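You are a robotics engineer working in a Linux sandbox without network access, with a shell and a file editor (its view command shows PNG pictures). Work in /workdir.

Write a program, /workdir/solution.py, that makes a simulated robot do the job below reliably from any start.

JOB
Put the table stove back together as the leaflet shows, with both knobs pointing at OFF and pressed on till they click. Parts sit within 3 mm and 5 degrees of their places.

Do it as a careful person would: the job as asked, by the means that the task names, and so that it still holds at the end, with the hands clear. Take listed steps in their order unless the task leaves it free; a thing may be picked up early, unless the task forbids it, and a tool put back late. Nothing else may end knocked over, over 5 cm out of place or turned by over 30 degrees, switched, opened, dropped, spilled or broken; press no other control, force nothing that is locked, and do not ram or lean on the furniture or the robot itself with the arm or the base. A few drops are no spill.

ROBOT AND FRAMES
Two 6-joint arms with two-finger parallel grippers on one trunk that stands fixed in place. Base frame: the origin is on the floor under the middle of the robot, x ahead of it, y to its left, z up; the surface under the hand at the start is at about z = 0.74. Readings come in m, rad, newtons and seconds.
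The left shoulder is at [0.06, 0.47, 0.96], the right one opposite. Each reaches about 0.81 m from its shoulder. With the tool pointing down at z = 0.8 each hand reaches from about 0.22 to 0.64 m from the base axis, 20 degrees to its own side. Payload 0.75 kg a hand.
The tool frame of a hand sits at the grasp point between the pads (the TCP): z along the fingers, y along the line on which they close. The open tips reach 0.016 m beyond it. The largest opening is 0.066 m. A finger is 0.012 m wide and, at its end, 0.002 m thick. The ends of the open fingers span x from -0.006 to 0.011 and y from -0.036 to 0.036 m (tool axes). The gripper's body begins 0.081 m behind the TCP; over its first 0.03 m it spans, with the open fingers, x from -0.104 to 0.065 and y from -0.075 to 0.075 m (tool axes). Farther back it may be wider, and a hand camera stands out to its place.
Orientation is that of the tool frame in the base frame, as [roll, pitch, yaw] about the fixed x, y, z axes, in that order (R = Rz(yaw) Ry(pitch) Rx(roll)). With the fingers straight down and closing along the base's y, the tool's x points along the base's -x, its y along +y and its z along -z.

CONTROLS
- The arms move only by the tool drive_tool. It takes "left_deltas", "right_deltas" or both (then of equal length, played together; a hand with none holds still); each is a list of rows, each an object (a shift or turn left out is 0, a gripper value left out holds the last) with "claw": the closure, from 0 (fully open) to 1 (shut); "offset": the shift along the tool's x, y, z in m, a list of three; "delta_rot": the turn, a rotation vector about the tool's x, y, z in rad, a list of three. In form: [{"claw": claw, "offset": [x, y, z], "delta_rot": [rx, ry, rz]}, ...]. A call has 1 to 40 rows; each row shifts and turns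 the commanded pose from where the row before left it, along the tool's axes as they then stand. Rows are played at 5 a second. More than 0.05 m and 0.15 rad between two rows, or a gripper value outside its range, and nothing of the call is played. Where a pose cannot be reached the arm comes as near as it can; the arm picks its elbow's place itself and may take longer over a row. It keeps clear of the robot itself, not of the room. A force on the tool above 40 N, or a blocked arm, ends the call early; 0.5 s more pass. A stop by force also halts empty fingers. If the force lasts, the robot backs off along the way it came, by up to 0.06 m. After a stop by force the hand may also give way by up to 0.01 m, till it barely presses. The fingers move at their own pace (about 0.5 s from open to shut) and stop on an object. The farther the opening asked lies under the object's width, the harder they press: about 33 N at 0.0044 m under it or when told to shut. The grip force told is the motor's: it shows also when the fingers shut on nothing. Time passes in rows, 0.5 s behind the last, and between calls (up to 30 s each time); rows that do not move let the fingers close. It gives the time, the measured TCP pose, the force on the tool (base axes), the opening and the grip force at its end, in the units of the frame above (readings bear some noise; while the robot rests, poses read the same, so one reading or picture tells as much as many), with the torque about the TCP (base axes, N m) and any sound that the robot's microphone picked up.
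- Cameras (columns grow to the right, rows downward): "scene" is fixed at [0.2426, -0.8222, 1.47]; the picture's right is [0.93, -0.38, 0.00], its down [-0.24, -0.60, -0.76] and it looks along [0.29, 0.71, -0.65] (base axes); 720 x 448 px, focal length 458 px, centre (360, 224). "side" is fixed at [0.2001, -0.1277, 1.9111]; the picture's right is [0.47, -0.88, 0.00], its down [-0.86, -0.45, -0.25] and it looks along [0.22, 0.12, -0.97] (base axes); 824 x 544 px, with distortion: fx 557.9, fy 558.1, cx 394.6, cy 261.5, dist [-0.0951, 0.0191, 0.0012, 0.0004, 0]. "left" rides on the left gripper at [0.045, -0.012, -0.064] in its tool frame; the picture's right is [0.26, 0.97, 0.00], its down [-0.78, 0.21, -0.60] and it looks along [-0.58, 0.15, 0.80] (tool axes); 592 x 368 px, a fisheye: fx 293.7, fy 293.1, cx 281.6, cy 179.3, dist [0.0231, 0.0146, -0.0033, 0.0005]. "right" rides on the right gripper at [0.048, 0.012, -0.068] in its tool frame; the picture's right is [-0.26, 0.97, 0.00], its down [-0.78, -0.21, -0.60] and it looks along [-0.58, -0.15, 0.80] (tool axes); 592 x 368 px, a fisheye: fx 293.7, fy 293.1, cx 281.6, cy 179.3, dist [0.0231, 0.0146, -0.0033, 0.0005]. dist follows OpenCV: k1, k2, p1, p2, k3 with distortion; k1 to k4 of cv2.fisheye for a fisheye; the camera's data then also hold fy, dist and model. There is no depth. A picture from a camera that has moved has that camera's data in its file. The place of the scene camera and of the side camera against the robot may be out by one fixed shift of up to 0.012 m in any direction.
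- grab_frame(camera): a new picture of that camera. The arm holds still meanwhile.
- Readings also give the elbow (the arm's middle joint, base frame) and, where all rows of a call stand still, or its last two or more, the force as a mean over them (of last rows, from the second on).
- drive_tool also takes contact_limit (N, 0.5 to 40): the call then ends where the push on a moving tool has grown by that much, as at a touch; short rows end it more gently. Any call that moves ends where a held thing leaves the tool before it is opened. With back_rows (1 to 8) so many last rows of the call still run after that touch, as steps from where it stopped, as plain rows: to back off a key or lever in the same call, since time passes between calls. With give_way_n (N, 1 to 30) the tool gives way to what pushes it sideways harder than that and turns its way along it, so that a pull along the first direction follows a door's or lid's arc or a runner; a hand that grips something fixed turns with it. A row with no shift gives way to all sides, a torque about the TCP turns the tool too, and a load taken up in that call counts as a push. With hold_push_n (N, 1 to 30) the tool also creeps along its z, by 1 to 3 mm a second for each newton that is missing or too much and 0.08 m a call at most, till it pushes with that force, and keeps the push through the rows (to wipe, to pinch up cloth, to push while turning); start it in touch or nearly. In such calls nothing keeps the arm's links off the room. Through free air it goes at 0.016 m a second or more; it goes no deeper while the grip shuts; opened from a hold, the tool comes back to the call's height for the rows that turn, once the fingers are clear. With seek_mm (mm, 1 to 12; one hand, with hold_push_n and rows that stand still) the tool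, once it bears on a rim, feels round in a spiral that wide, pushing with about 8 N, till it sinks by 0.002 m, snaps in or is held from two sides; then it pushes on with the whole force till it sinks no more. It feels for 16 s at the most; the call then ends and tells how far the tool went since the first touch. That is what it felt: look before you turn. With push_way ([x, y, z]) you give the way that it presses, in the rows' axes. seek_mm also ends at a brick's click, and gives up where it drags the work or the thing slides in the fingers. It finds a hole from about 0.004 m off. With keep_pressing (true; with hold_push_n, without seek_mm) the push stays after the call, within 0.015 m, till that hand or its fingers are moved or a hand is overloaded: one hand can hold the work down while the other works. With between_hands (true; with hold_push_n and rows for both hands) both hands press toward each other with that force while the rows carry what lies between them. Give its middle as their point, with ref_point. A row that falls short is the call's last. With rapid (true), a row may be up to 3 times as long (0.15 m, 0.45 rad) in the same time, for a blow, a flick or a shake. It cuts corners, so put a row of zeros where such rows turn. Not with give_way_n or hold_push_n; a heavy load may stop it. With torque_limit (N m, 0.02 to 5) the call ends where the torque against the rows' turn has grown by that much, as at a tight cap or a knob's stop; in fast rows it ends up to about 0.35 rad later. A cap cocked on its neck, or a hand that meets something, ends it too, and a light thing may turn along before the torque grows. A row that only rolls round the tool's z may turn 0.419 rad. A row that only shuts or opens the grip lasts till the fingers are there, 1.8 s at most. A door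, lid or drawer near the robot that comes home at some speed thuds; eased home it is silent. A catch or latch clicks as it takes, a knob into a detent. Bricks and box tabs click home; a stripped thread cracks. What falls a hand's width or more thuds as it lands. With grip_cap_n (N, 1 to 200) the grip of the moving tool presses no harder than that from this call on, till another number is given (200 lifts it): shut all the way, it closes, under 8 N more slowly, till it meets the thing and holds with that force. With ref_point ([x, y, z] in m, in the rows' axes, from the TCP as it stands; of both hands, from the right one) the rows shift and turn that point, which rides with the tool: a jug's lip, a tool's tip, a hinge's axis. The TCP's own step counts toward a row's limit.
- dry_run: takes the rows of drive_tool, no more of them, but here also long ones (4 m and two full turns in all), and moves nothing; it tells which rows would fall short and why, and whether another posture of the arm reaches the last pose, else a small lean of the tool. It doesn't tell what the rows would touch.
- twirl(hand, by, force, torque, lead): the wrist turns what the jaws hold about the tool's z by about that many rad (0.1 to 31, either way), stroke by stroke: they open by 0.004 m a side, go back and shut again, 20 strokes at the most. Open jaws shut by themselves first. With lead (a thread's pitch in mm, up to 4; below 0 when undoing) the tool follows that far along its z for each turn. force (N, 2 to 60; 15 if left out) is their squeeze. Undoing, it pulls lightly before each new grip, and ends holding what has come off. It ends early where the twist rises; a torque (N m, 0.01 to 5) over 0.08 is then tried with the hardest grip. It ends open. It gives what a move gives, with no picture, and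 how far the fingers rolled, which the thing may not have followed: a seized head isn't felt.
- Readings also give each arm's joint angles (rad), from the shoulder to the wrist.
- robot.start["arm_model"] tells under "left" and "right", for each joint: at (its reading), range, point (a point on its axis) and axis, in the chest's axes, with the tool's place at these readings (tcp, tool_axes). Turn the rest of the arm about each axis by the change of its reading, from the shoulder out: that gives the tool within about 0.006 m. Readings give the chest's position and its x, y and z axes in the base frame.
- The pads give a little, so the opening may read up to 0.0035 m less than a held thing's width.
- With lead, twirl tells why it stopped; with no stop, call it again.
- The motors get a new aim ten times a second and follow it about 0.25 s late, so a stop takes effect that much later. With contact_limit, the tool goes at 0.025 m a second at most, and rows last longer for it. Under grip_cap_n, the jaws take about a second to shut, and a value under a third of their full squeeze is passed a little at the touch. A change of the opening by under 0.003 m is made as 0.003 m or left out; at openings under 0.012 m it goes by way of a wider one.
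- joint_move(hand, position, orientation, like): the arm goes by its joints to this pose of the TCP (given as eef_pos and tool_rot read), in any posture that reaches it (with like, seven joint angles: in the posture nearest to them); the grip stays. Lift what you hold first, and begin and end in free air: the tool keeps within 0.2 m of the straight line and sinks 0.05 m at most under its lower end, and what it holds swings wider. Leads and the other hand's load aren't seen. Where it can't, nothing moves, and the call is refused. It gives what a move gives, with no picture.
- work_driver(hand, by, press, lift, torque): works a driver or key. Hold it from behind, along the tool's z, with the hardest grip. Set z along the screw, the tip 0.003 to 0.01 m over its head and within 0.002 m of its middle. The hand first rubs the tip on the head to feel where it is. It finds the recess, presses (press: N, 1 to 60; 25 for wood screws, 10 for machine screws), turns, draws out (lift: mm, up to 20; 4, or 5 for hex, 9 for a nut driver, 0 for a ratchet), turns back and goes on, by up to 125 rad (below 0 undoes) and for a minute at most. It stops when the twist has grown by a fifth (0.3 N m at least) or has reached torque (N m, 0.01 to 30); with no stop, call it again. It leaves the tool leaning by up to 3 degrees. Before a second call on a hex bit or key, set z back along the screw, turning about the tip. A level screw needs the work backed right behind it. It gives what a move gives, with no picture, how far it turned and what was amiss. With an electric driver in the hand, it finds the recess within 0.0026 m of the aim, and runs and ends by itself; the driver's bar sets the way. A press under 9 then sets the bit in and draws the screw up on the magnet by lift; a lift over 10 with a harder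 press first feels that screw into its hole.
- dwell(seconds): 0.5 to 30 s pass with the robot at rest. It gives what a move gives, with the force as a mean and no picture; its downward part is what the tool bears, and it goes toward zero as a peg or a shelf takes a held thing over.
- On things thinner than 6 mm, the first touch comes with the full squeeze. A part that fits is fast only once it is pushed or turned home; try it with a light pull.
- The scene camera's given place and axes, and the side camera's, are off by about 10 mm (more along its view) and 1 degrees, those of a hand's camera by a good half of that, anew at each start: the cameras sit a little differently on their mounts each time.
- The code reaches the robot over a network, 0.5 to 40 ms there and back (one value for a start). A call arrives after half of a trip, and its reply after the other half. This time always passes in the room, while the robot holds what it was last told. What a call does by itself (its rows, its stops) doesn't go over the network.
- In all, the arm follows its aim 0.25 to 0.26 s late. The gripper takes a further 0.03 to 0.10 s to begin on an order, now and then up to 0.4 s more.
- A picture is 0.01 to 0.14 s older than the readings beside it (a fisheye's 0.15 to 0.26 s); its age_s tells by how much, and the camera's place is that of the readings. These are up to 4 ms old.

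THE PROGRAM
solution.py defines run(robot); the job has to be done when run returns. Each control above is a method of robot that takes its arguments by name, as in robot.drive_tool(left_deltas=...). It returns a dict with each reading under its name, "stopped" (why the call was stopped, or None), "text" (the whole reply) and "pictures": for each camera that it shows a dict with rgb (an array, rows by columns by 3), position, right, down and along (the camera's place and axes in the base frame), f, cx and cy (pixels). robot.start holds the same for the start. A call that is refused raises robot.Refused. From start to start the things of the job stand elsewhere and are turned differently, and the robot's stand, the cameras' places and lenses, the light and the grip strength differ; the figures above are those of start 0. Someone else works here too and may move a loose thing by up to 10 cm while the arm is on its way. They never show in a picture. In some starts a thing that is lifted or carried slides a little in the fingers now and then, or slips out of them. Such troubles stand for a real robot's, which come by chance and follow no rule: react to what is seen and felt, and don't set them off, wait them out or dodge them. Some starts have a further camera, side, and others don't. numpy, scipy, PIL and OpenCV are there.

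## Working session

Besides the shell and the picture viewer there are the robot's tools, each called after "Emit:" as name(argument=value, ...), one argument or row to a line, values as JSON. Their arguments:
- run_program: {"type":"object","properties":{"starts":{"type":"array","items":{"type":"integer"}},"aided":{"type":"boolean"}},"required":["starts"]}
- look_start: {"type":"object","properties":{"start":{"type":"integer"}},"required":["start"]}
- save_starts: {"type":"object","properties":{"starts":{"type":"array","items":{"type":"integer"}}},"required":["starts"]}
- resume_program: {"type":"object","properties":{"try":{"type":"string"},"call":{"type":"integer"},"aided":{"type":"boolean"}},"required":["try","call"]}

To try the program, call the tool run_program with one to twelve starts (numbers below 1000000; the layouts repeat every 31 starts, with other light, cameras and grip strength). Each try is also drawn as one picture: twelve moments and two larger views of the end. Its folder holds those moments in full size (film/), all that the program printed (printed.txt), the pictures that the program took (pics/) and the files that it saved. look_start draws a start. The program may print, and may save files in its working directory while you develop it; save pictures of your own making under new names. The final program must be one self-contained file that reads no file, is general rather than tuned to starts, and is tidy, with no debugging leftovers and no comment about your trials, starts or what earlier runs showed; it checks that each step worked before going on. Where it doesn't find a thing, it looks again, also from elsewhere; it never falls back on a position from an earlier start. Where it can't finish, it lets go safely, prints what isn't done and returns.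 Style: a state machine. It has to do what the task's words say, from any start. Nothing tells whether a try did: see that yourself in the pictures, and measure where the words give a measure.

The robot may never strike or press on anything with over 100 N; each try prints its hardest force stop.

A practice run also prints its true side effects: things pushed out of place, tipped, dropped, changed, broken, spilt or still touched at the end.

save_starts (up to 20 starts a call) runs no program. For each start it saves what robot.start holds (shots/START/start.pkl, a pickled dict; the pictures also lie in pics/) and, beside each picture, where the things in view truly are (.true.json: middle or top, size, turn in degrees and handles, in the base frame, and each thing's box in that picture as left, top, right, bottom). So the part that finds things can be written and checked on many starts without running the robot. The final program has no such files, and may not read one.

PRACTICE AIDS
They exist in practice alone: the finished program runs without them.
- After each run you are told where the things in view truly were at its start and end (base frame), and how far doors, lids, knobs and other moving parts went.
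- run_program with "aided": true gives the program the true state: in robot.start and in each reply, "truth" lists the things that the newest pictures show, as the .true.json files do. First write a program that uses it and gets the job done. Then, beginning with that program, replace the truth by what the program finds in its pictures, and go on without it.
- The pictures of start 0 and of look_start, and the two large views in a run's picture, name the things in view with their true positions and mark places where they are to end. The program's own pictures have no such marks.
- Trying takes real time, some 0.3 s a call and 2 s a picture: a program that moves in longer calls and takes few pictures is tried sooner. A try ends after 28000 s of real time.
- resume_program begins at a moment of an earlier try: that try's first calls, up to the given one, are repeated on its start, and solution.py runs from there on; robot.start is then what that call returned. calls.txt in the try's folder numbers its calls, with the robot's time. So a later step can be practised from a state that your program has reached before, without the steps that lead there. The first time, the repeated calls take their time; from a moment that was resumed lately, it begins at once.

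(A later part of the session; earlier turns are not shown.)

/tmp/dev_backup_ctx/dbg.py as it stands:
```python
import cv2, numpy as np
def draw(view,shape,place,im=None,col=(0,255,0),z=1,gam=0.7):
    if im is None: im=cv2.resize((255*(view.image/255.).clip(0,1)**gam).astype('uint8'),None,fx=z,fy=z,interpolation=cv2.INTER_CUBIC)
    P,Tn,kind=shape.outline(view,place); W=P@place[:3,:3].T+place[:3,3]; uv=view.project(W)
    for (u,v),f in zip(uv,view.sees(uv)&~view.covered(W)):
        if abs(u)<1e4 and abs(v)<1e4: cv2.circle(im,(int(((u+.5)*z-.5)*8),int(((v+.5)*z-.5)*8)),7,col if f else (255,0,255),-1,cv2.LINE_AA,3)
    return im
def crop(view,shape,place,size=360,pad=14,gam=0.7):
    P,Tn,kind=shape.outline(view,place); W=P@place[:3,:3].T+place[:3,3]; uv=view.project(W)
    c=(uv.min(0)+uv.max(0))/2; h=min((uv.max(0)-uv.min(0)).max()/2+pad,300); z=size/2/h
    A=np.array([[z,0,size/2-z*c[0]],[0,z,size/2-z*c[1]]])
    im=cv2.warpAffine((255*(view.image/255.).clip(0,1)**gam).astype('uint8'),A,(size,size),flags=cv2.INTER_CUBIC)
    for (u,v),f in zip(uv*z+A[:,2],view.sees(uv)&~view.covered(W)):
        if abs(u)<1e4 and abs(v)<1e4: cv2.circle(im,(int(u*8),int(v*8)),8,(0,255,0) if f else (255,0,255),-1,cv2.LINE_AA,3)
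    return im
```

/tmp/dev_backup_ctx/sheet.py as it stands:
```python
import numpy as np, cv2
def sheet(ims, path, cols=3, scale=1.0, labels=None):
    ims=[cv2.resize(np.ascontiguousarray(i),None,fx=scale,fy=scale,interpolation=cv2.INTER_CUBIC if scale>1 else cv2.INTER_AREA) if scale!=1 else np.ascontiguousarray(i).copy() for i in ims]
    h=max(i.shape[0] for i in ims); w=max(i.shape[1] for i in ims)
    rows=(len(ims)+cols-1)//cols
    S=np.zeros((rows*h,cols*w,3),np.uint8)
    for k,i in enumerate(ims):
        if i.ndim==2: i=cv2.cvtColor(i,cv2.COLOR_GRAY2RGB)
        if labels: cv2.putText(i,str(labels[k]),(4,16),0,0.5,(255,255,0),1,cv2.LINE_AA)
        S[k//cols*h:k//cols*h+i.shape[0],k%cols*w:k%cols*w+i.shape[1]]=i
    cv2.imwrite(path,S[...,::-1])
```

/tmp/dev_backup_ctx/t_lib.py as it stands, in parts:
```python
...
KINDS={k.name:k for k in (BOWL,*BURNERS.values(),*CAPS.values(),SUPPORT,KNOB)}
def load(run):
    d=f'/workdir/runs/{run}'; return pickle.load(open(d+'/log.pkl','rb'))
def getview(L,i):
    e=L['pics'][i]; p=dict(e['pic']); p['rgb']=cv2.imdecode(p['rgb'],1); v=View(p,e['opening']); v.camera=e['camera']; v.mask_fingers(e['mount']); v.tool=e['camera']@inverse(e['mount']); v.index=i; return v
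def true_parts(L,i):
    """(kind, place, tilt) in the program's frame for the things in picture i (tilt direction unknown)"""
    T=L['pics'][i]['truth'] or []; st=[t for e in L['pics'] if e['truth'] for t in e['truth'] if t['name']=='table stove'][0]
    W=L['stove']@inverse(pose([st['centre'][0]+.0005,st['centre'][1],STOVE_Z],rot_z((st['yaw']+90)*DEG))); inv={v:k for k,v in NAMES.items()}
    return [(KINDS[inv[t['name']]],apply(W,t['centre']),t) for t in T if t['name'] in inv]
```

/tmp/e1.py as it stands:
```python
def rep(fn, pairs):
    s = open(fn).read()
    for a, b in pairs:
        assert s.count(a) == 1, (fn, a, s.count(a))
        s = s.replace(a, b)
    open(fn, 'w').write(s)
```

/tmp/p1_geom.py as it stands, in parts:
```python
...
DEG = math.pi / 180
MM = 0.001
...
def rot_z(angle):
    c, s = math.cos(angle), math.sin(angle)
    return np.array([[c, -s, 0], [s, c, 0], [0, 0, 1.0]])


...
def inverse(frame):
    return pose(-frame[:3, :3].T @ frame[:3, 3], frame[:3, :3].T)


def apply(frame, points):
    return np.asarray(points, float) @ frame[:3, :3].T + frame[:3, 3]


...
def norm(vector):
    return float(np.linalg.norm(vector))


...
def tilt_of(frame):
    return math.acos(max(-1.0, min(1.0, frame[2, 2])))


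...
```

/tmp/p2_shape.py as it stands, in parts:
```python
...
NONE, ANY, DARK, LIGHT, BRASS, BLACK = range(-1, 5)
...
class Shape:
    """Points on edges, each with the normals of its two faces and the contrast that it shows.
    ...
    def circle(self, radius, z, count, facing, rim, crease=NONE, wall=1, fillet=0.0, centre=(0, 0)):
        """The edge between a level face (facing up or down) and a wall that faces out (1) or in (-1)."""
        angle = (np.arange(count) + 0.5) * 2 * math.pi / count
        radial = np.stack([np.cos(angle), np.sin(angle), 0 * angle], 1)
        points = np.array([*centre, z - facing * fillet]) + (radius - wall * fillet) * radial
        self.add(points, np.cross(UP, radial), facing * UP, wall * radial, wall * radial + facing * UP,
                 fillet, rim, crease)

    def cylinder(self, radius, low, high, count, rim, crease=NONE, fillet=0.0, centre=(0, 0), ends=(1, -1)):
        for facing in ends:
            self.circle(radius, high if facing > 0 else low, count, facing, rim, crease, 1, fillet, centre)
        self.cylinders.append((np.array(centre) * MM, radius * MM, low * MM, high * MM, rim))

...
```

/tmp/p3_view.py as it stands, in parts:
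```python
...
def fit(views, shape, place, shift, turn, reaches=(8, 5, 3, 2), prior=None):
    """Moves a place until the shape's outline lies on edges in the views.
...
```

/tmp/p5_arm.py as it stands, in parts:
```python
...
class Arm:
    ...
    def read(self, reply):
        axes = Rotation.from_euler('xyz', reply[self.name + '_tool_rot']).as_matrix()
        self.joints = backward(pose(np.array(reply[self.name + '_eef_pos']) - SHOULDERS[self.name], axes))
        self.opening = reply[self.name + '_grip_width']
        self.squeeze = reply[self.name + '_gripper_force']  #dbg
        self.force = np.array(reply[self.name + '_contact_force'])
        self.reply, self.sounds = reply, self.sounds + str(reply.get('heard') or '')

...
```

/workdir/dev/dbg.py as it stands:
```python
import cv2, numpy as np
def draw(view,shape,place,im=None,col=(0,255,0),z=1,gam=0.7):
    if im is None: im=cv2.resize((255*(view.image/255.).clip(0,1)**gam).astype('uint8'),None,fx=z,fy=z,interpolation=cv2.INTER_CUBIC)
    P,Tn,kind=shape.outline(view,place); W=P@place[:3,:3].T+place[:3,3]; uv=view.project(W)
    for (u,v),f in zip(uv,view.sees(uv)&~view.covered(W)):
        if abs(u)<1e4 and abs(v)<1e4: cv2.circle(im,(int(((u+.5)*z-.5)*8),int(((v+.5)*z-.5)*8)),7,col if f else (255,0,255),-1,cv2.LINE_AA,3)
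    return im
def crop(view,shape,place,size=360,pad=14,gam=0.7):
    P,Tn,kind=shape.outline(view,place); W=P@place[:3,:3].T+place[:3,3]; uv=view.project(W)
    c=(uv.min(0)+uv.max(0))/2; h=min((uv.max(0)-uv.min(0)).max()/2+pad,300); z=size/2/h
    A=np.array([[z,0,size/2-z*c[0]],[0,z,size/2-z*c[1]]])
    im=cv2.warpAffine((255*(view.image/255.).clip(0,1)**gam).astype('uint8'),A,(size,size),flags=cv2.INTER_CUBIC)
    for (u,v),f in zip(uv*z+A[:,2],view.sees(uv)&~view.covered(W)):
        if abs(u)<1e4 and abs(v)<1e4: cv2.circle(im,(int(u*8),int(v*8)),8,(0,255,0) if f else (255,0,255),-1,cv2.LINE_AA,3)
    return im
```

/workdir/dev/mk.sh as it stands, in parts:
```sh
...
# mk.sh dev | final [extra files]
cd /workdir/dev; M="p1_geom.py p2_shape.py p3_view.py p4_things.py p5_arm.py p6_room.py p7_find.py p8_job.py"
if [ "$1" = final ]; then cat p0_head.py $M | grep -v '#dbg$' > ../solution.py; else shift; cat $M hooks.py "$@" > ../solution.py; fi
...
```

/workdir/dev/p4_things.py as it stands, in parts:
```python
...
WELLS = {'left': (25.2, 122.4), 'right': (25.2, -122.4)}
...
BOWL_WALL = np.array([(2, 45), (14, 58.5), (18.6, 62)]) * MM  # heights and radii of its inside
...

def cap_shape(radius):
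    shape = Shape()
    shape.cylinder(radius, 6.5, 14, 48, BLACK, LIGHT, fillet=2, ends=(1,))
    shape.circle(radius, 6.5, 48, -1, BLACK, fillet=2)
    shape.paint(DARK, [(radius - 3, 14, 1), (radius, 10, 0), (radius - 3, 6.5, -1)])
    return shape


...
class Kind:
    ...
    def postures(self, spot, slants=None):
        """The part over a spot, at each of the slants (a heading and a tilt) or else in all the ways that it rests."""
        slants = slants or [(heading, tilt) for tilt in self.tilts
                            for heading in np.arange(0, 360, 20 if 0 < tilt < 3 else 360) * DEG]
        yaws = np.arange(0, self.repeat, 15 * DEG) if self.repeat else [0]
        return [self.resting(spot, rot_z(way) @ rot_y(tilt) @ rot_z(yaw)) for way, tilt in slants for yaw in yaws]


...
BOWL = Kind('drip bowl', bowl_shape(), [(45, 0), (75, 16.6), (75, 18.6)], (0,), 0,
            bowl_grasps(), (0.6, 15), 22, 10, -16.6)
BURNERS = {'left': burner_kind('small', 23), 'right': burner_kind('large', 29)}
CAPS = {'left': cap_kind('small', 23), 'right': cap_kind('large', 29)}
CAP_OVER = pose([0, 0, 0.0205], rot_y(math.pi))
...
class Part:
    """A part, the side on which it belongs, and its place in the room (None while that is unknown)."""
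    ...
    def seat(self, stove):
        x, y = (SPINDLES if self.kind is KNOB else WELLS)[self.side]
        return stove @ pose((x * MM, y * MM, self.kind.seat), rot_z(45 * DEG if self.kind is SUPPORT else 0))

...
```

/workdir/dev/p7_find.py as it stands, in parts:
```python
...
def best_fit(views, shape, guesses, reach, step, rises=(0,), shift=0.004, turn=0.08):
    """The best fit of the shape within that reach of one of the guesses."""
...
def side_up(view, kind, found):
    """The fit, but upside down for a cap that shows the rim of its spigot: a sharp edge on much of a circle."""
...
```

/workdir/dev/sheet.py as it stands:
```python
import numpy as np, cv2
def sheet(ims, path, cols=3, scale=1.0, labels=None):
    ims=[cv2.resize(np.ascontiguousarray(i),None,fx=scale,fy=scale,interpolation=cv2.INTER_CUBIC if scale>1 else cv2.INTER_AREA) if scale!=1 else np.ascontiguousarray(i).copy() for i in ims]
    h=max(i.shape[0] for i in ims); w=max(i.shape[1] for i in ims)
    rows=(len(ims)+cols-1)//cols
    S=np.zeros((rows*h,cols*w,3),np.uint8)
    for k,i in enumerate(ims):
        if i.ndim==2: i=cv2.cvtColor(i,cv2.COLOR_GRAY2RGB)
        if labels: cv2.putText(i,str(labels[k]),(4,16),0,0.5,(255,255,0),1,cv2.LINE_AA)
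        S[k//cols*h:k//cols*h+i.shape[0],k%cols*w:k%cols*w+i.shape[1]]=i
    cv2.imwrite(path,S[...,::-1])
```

View /tmp/a.png

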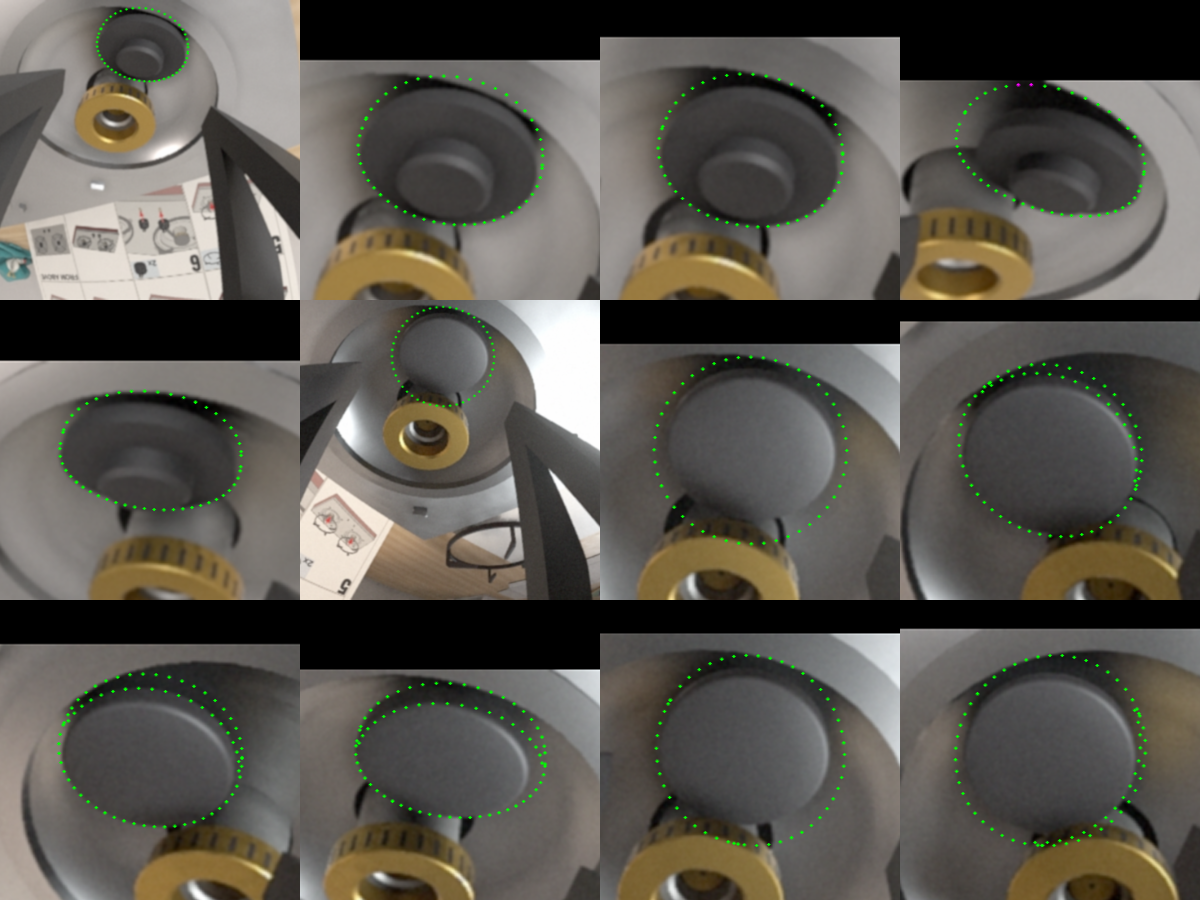

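```bash
cd /workdir/dev; export OMP_NUM_THREADS=1; cat > t_cb6.py <<'E'
from t_lib import *
import t_lib; SP=[]; t_lib.note=lambda *a,**k:SP.append(a[0].split()[-1])
def any_shape(radius,rim,spig):
    shape = Shape()
    shape.cylinder(radius, 6.5, 14, 48, rim, LIGHT, fillet=2, ends=(1,))
    shape.circle(radius, 6.5, 48, -1, rim, fillet=2)
    if spig: shape.circle(11.7,0,24,-1,ANY,ANY,fillet=1)
    return shape
ims=[]
for run in sorted(glob.glob('/workdir/runs/046*')):
  L=load(run.split('/')[-1]); K=L['keeps']
  for a,k in zip(K,K[1:]):
    if a['tag']=='adopt' and k['tag']=='pre' and 'cap' in k['kind']:
        kind=KINDS[k['kind']]; n=k['pic']; stove=L['pics'][n]['stove']; v=getview(L,n)
        T=[(c,t) for kk,c,t in true_parts(L,n) if kk is kind]
        if not T: continue
        c,t=T[0]; p=apply(inverse(stove),c)*1000; r=min(norm(p[:2]-w) for w in WELLS.values())
        if r>60: continue
        v.covers=[(BURNERS[s].shape,Part(BURNERS[s],s).seat(stove)) for s in WELLS]
        P=a['place']@(CAP_OVER if t['tilt']>90 else np.eye(4))
        o=f'{run[-7:]} {n} {kind.name[0]} r{r:.0f} z{p[2]:.0f} t{t["tilt"]} adopt {(apply(P,kind.middle)-c)*1000}'
        for rim,sh in ((BLACK,.0015),(ANY,.0015),(ANY,.003)):
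            S=any_shape(kind.radius*1000,rim,0)
            f=fit([v],S,a['place']@CAP_OVER,sh,0.04,(5,3,2,2)); Q=f.place@(CAP_OVER if t['tilt']<90 else np.eye(4))
            o+=f' | {f.score:.2f} {f.quality:.2f} {(apply(Q,kind.middle)-c)*1000}'
            if rim==ANY and sh<.002: ims.append(crop(v,S,f.place,240,25)); f.place=f.place@CAP_OVER; side_up(v,kind,f); o+=' sp'+SP[-1]
        print(o)
while len(ims)%5: ims.append(0*ims[0])
cv2.imwrite('/tmp/a.png',np.vstack([np.hstack(ims[i:i+5]) for i in range(0,len(ims),5)])[...,::-1])
E
python t_cb6.py
```

```text
start13 51 s r37 z0 t158 adopt [-0.5  0.5  0.3] | 0.51 0.67 [-1.1  0.6  1.2] | 0.67 0.88 [-0.4 -0.   0.9] sp5.24 | 0.67 0.88 [-0.4 -0.   1. ]
start13 54 s r37 z-2 t161 adopt [-1.3  1.1  1.2] | 0.43 0.56 [-2.3  1.9  2.6] | 0.71 0.94 [-0.5  0.   1.6] sp5.66 | 0.71 0.94 [-0.5  0.   1.5]
start13 58 s r38 z-2 t162 adopt [-0.2  0.9  0.8] | 0.43 0.56 [-1.4  2.3  2.5] | 0.68 0.89 [ 0.4 -0.2  0.9] sp5.51 | 0.68 0.89 [ 0.4 -0.2  0.8]
start22 68 l r50 z10 t20 adopt [-0.1  0.  -0.7] | 0.55 0.71 [-0.3 -0.1 -0.8] | 0.70 0.90 [-0.4 -0.1 -0.7] sp1.00 | 0.70 0.90 [-0.4 -0.1 -0.7]
start26 52 s r40 z-5 t13 adopt [-0.5  0.3 -0.1] | 0.26 0.35 [0.2 0.3 0.3] | 0.48 0.63 [-0.5  1.4  0.3] sp0.59 | 0.50 0.67 [-0.4  1.4  0.4]
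start26 57 s r40 z-5 t13 adopt [-8.5  2.1  3.5] | 0.16 0.20 [-7.1  1.9  4.3] | 0.24 0.31 [-7.6  1.8  3.6] sp0.81 | 0.21 0.27 [-7.2  1.7  3.3]
start26 62 s r40 z-5 t13 adopt [-10.9   2.2   4.5] | 0.15 0.19 [-9.   3.5  5. ] | 0.19 0.25 [-9.9  2.9  4.4] sp0.66 | 0.19 0.25 [-9.9  2.9  4.3]
start26 67 s r39 z-5 t10 adopt [-2.9  0.7  1.3] | 0.33 0.42 [-3.2  0.   1.1] | 0.57 0.73 [-2.2  0.3 -0. ] sp0.67 | 0.57 0.74 [-1.9  0.4 -0.4]
start26 72 s r39 z-5 t10 adopt [-4.   0.8  1.7] | 0.10 0.13 [-5.9  0.4  1.6] | 0.23 0.30 [-2.8  0.7  1.9] sp0.73 | 0.23 0.30 [-3.5  1.1  2.9]
start26 77 s r39 z-5 t10 adopt [-3.5  0.8  1.6] | 0.22 0.29 [-4.9  1.2  1.8] | 0.37 0.50 [-1.4  0.6  2.2] sp0.78 | 0.44 0.59 [-1.5  0.6  2.8]
start26 90 s r39 z-5 t10 adopt [   6.7 -235.9    1.1] | 0.12 0.17 [   6.7 -237.3    0.9] | 0.16 0.22 [   6.7 -237.6    1.1] sp0.47 | 0.22 0.31 [   6.3 -237.6    1.4]
_start5 47 s r36 z-4 t18 adopt [-6.4  2.8 -1.1] | 0.58 0.75 [-6.   2.9 -0.4] | 0.75 0.96 [-6.   2.9 -0.4] sp0.72 | 0.75 0.96 [-6.   2.9 -0.3]
_start5 73 l r53 z10 t172 adopt [-15.3   1.3   0.6] | 0.67 0.87 [-15.5   1.2   1.4] | 0.67 0.87 [-15.5   1.2   1.4] sp7.87 | 0.67 0.87 [-15.6   1.2   1.5]
```

View /tmp/a.png

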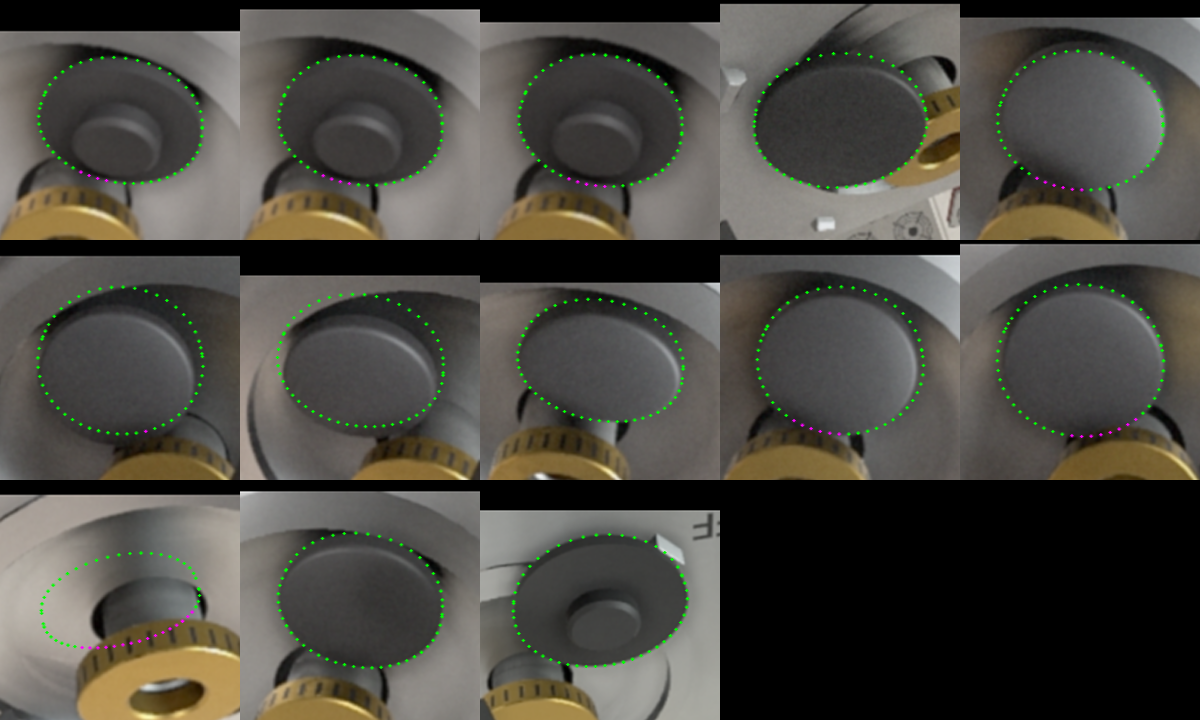

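```bash
cd /workdir/dev; export OMP_NUM_THREADS=1; python - <<'E'
exec(open('/tmp/e1.py').read())
rep('p4_things.py',[('''def cap_shape(radius):
    shape = Shape()
    shape.cylinder(radius, 6.5, 14, 48, BLACK, LIGHT, fillet=2, ends=(1,))
    shape.circle(radius, 6.5, 48, -1, BLACK, fillet=2)
''','''def cap_shape(radius, rim=BLACK):
    shape = Shape()
    shape.cylinder(radius, 6.5, 14, 48, rim, LIGHT, fillet=2, ends=(1,))
    shape.circle(radius, 6.5, 48, -1, rim, fillet=2)
''')])
E
cat > t_cb7.py <<'E'
from t_lib import *
import t_lib; SP=[]; t_lib.note=lambda *a,**k:SP.append(a[0].split()[-1])
def fib(views, kind, stove, tilt, out, shift, turn, reach=0.004, step=0.002):
    guesses = []
    for well, heading in itertools.product(WELLS.values(), np.arange(0, 360, 10) * DEG):
        floor = apply(stove, [*np.array(well) * MM, BOWL.seat + BOWL_WALL[0, 0]])
        guesses += kind.postures(floor - (kind.radius + out) * rot_z(heading)[:, 0], [(heading, tilt * DEG)])
    found = best_fit(views, cap_shape(kind.radius/MM,ANY), guesses @ CAP_OVER, reach, step, (-0.003, 0), shift, turn)
    found.place = found.place @ CAP_OVER
    return found
for run in sorted(glob.glob('/workdir/runs/046*'))+['040_start13','040_start7','043_start8']:
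  L=load(run.split('/')[-1]); K=L['keeps']
  if run=='040_start13': todo=[(CAPS['left'],[n,n+1]) for n in (59,60,66)]
  elif run=='040_start7': todo=[(CAPS['left'],[n,n+1]) for n in (59,60,66)]
  elif run=='043_start8': todo=[(CAPS['left'],[n,n+1]) for n in (49,56,57,63)]+[(CAPS['right'],[n,n+1]) for n in (56,63)]
  else: todo=[(KINDS[k['kind']],[k['pic']] if k['tag']=='pre' else [k['pic']-1,k['pic']]) for k in K if k['tag'] in('adopt','pre') and 'cap' in k['kind'] and k['pic']>40]
  for kind,ns in todo:
        n=ns[-1]; stove=L['pics'][n]['stove']; L['stove']=stove if 'start5' not in run else L['stove']
        T=[(c,t) for i in ns for kk,c,t in true_parts(L,i) if kk is kind]
        c,t=T[0] if T else (np.zeros(3),dict(tilt=0)); p=apply(inverse(stove),c)*1000; r=min(norm(p[:2]-w) for w in WELLS.values())
        if r>60 and '043' not in run: continue
        V=[getview(L,i) for i in ns]
        for v in V: v.covers=[(BURNERS[s].shape,Part(BURNERS[s],s).seat(stove)) for s in WELLS]
        o=f'{run[-7:]} {ns} {kind.name[0]} r{r:.0f} z{p[2]:.0f} t{t["tilt"]}'
        for a in ((16,.017,.002,.08),(16,.017,.0012,.05)):
            f=fib(V,kind,stove,*a); Q=f.place@(CAP_OVER if t['tilt']>90 else np.eye(4))
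            o+=f' | {f.score:.2f} {f.quality:.2f} {(apply(Q,kind.middle)-c)*1000} t{tilt_of(Q)/DEG:.0f}'
        print(o,flush=True)
E
python t_cb7.py
```

```text
start13 [49, 50] s r37 z0 t158 | 0.71 0.82 [-0.4  0.4  0.2] t162 | 0.70 0.82 [ 0.1  0.7 -0. ] t162
start13 [51] s r37 z0 t158 | 0.70 0.92 [-0.3 -0.   0.7] t159 | 0.69 0.91 [ 0.1 -0.2 -0.2] t160
start13 [52, 53] s r37 z-2 t161 | 0.61 0.71 [-0.9  0.9  1. ] t165 | 0.60 0.69 [-0.8  0.9  0.9] t165
start13 [54] s r37 z-2 t161 | 0.70 0.92 [-0.6  0.1  1.7] t161 | 0.71 0.94 [-0.5 -0.   1.4] t162
start13 [55] s r37 z-2 t161 | 0.63 0.83 [-0.5  0.   2.2] t163 | 0.61 0.81 [0.7 0.2 1.1] t163
start13 [56, 57] s r38 z-2 t162 | 0.73 0.85 [ 0.5 -0.2  0.9] t162 | 0.76 0.88 [ 0.6 -0.3  0.8] t162
start13 [58] s r38 z-2 t162 | 0.69 0.91 [ 0.3 -0.1  1.2] t162 | 0.69 0.91 [ 0.3 -0.1  1.1] t162
start13 [59] s r38 z-2 t162 | 0.66 0.87 [ 0.3 -1.3  0.5] t162 | 0.66 0.87 [ 0.3 -1.2  0.6] t162
start22 [66, 67] l r50 z10 t20 | 0.35 0.40 [ -1.7   0.9 -15.8] t15 | 0.36 0.41 [ -1.1  -0.5 -14.4] t15
start22 [68] l r50 z10 t20 | 0.33 0.42 [  0.1  -2.3 -18.2] t20 | 0.31 0.40 [ 11.   -4.1 -18.1] t14
start26 [50, 51] s r40 z-5 t13 | 0.71 0.83 [ 2.5 -0.2 -1.6] t15 | 0.71 0.83 [ 2.9 -0.3 -1.8] t15
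start26 [52] s r40 z-5 t13 | 0.64 0.85 [-0.2  2.8 -3.5] t16 | 0.66 0.87 [-0.2  2.8 -3.2] t16
start26 [55, 56] s r40 z-5 t13 | 0.71 0.83 [ 2.5 -0.4 -1.6] t14 | 0.71 0.83 [ 3.3 -0.5 -2. ] t15
start26 [57] s r40 z-5 t13 | 0.63 0.84 [ 0.5  0.6 -1.9] t17 | 0.67 0.89 [ 0.6  0.7 -2.2] t17
start26 [60, 61] s r40 z-5 t13 | 0.73 0.84 [-3.8  0.8  1.3] t14 | 0.72 0.84 [ 4.5 -1.  -2.7] t15
start26 [62] s r40 z-5 t13 | 0.74 0.98 [-1.6  1.  -0.2] t13 | 0.74 0.98 [-1.9  1.1  0. ] t13
start26 [65, 66] s r39 z-5 t10 | 0.81 0.95 [ 2.8  0.2 -1.4] t12 | 0.80 0.93 [ 3.   0.2 -1.7] t12
start26 [67] s r39 z-5 t10 | 0.58 0.78 [ 1.8  3.  -2.6] t15 | 0.61 0.80 [ 1.7  2.8 -2.4] t16
start26 [70, 71] s r39 z-5 t10 | 0.81 0.92 [-2.8  0.8  1.2] t12 | 0.81 0.95 [ 2.3  0.3 -1.4] t12
start26 [72] s r39 z-5 t10 | 0.69 0.91 [ 0.3  2.2 -3.2] t14 | 0.69 0.91 [ 0.3  2.1 -3.1] t15
start26 [75, 76] s r39 z-5 t10 | 0.81 0.95 [ 2.   0.3 -1.1] t12 | 0.81 0.95 [ 2.3  0.3 -1.3] t12
start26 [77] s r39 z-5 t10 | 0.61 0.82 [ 0.7  1.  -1.8] t15 | 0.63 0.84 [ 0.8  1.  -2.1] t15
start26 [88, 89] s r39 z-5 t10 | 0.48 0.71 [  -7.2 -240.7    0.3] t20 | 0.44 0.65 [  -7.1 -240.     0.2] t19
start26 [90] s r39 z-5 t10 | 0.40 0.56 [ 36.3 -31.3  -3.8] t14 | 0.47 0.70 [ 29.3 -29.2  -4.3] t13
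_start5 [45, 46] s r36 z-4 t18 | 0.77 0.88 [-6.4  2.8 -1.1] t16 | 0.79 0.90 [-6.4  2.7 -1.1] t16
_start5 [47] s r36 z-4 t18 | 0.70 0.90 [-6.   3.  -0.3] t17 | 0.73 0.94 [-5.5  2.7 -1.3] t16
_start5 [71, 72] l r53 z10 t172 | 0.40 0.58 [-10.3 204.   -9.2] t160 | 0.32 0.55 [  7.9 172.5  -7.9] t162
_start5 [73] l r53 z10 t172 | 0.36 0.46 [ -0.5  -7.3 -10.2] t158 | 0.30 0.38 [  2.5  -4.3 -11.9] t160
start13 [59, 60] s r42 z-4 t14 | 0.73 0.85 [-1.3 -0.1  0.5] t14 | 0.72 0.84 [-1.3 -0.2  0.4] t14
start13 [60, 61] s r42 z-4 t14 | 0.79 0.90 [-1.8  0.1  1.1] t15 | 0.77 0.88 [-1.6  0.1  1. ] t15
start13 [66, 67] s r42 z-4 t14 | 0.73 0.84 [-1.1 -0.   0.1] t13 | 0.72 0.83 [-1.2 -0.   0.2] t13
_start7 [59, 60] s r38 z-2 t162 | 0.76 0.89 [0.3 0.5 1.3] t162 | 0.76 0.89 [0.1 0.5 1.4] t162
_start7 [60, 61] s r38 z-2 t162 | 0.76 0.88 [-0.3  0.4  2.1] t161 | 0.75 0.86 [0.4 0.5 1.5] t160
_start7 [66, 67] s r38 z-2 t162 | 0.73 0.87 [-4.1 -0.2  3.2] t160 | 0.73 0.87 [-3.6 -0.2  3. ] t160
_start8 [49, 50] s r171 z-56 t164 | 0.34 0.77 [ 198.9 -192.4   56.3] t167 | 0.34 0.69 [ 198.4 -192.1   56.4] t165
_start8 [56, 57] s r171 z-56 t164 | 0.33 0.51 [130.9  32.4  55.1] t163 | 0.33 0.49 [127.8  27.2  58.3] t162
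_start8 [57, 58] s r171 z-56 t164 | 0.36 0.59 [136.8   8.1  56. ] t163 | 0.29 0.54 [138.9   5.7  55.3] t168
_start8 [63, 64] s r171 z-56 t164 | 0.27 0.46 [ 133.3 -239.8   54.7] t160 | 0.25 0.44 [ 131.7 -240.8   57.6] t162
_start8 [56, 57] l r223 z-53 t0 | 0.16 0.34 [179.3 187.5  49.3] t16 | 0.18 0.40 [180.3 188.2  48.4] t15
_start8 [63, 64] l r223 z-53 t0 | 0.23 0.63 [191.5 172.6  46.9] t14 | 0.23 0.50 [210.2 171.6  49. ] t19
```

```bash
cd /workdir/dev; ls; wc -l p*.py
```

```text
base0.py
bundle.py
cam0.py
caps.pkl
dbg.py
ex1.py
ex2.py
ex3.py
ex4.py
ex5.py
ex6.py
ex7.py
ex8.py
ex9.py
final_before_tidy.py
good_034
good_038
good_045
h1.py
h2.py
h3.py
hooks.py
k0.py
kin0.py
mk.sh
mounts.pkl
mounts2.pkl
n.sh
p0_head.py
p1_geom.py
p2_shape.py
p3_view.py
p4_old.py
p4_things.py
p5_arm.py
p6_old.py
p6_room.py
p7_find.py
p8_job.py
sh.py
sheet.py
show.py
stovefit.pkl
t1.py
t2.py
t3.py
t_bowl.py
t_bowl2.py
t_bowl3.py
t_c.py
t_c2.py
t_c3.py
t_carve.py
t_cb.py
t_cb2.py
t_cb3.py
t_cb4.py
t_cb5.py
t_cb6.py
t_cb7.py
t_cset.py
t_det.py
t_edge.py
t_edge2.py
t_edge3.py
t_edge4.py
t_edge5.py
t_edge6.py
t_end.py
t_far.py
t_fing.py
t_fing2.py
t_flip.py
t_h2.py
t_hand.py
t_k10.py
t_k11.py
t_k12.py
t_k13.py
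t_k14.py
t_k15.py
t_k16.py
t_k17.py
t_k2.py
t_k3.py
t_k4.py
t_k5.py
t_k6.py
t_k7.py
t_k8.py
t_k9.py
t_kh.py
t_kin.py
t_kin2.py
t_kk.py
t_kk2.py
t_knob.py
t_kset.py
t_lean.py
t_lib.py
t_model.py
t_model2.py
t_plan.py
t_play.py
t_pre.py
t_push.py
t_r.py
t_rel.py
t_shapes.py
t_sp0.py
t_sp1.py
t_sp2.py
t_stove.py
t_sur.py
t_sur2.py
v0.py
x0.py
x1.py
x2.py
x3.py
x4.py
x5.py
x6.py
x7.py
x8.py
x9.py
    14 p0_head.py
   103 p1_geom.py
   124 p2_shape.py
   216 p3_view.py
    64 p4_old.py
   241 p4_things.py
   196 p5_arm.py
    81 p6_old.py
   244 p6_room.py
   219 p7_find.py
   552 p8_job.py
  2054 total
```

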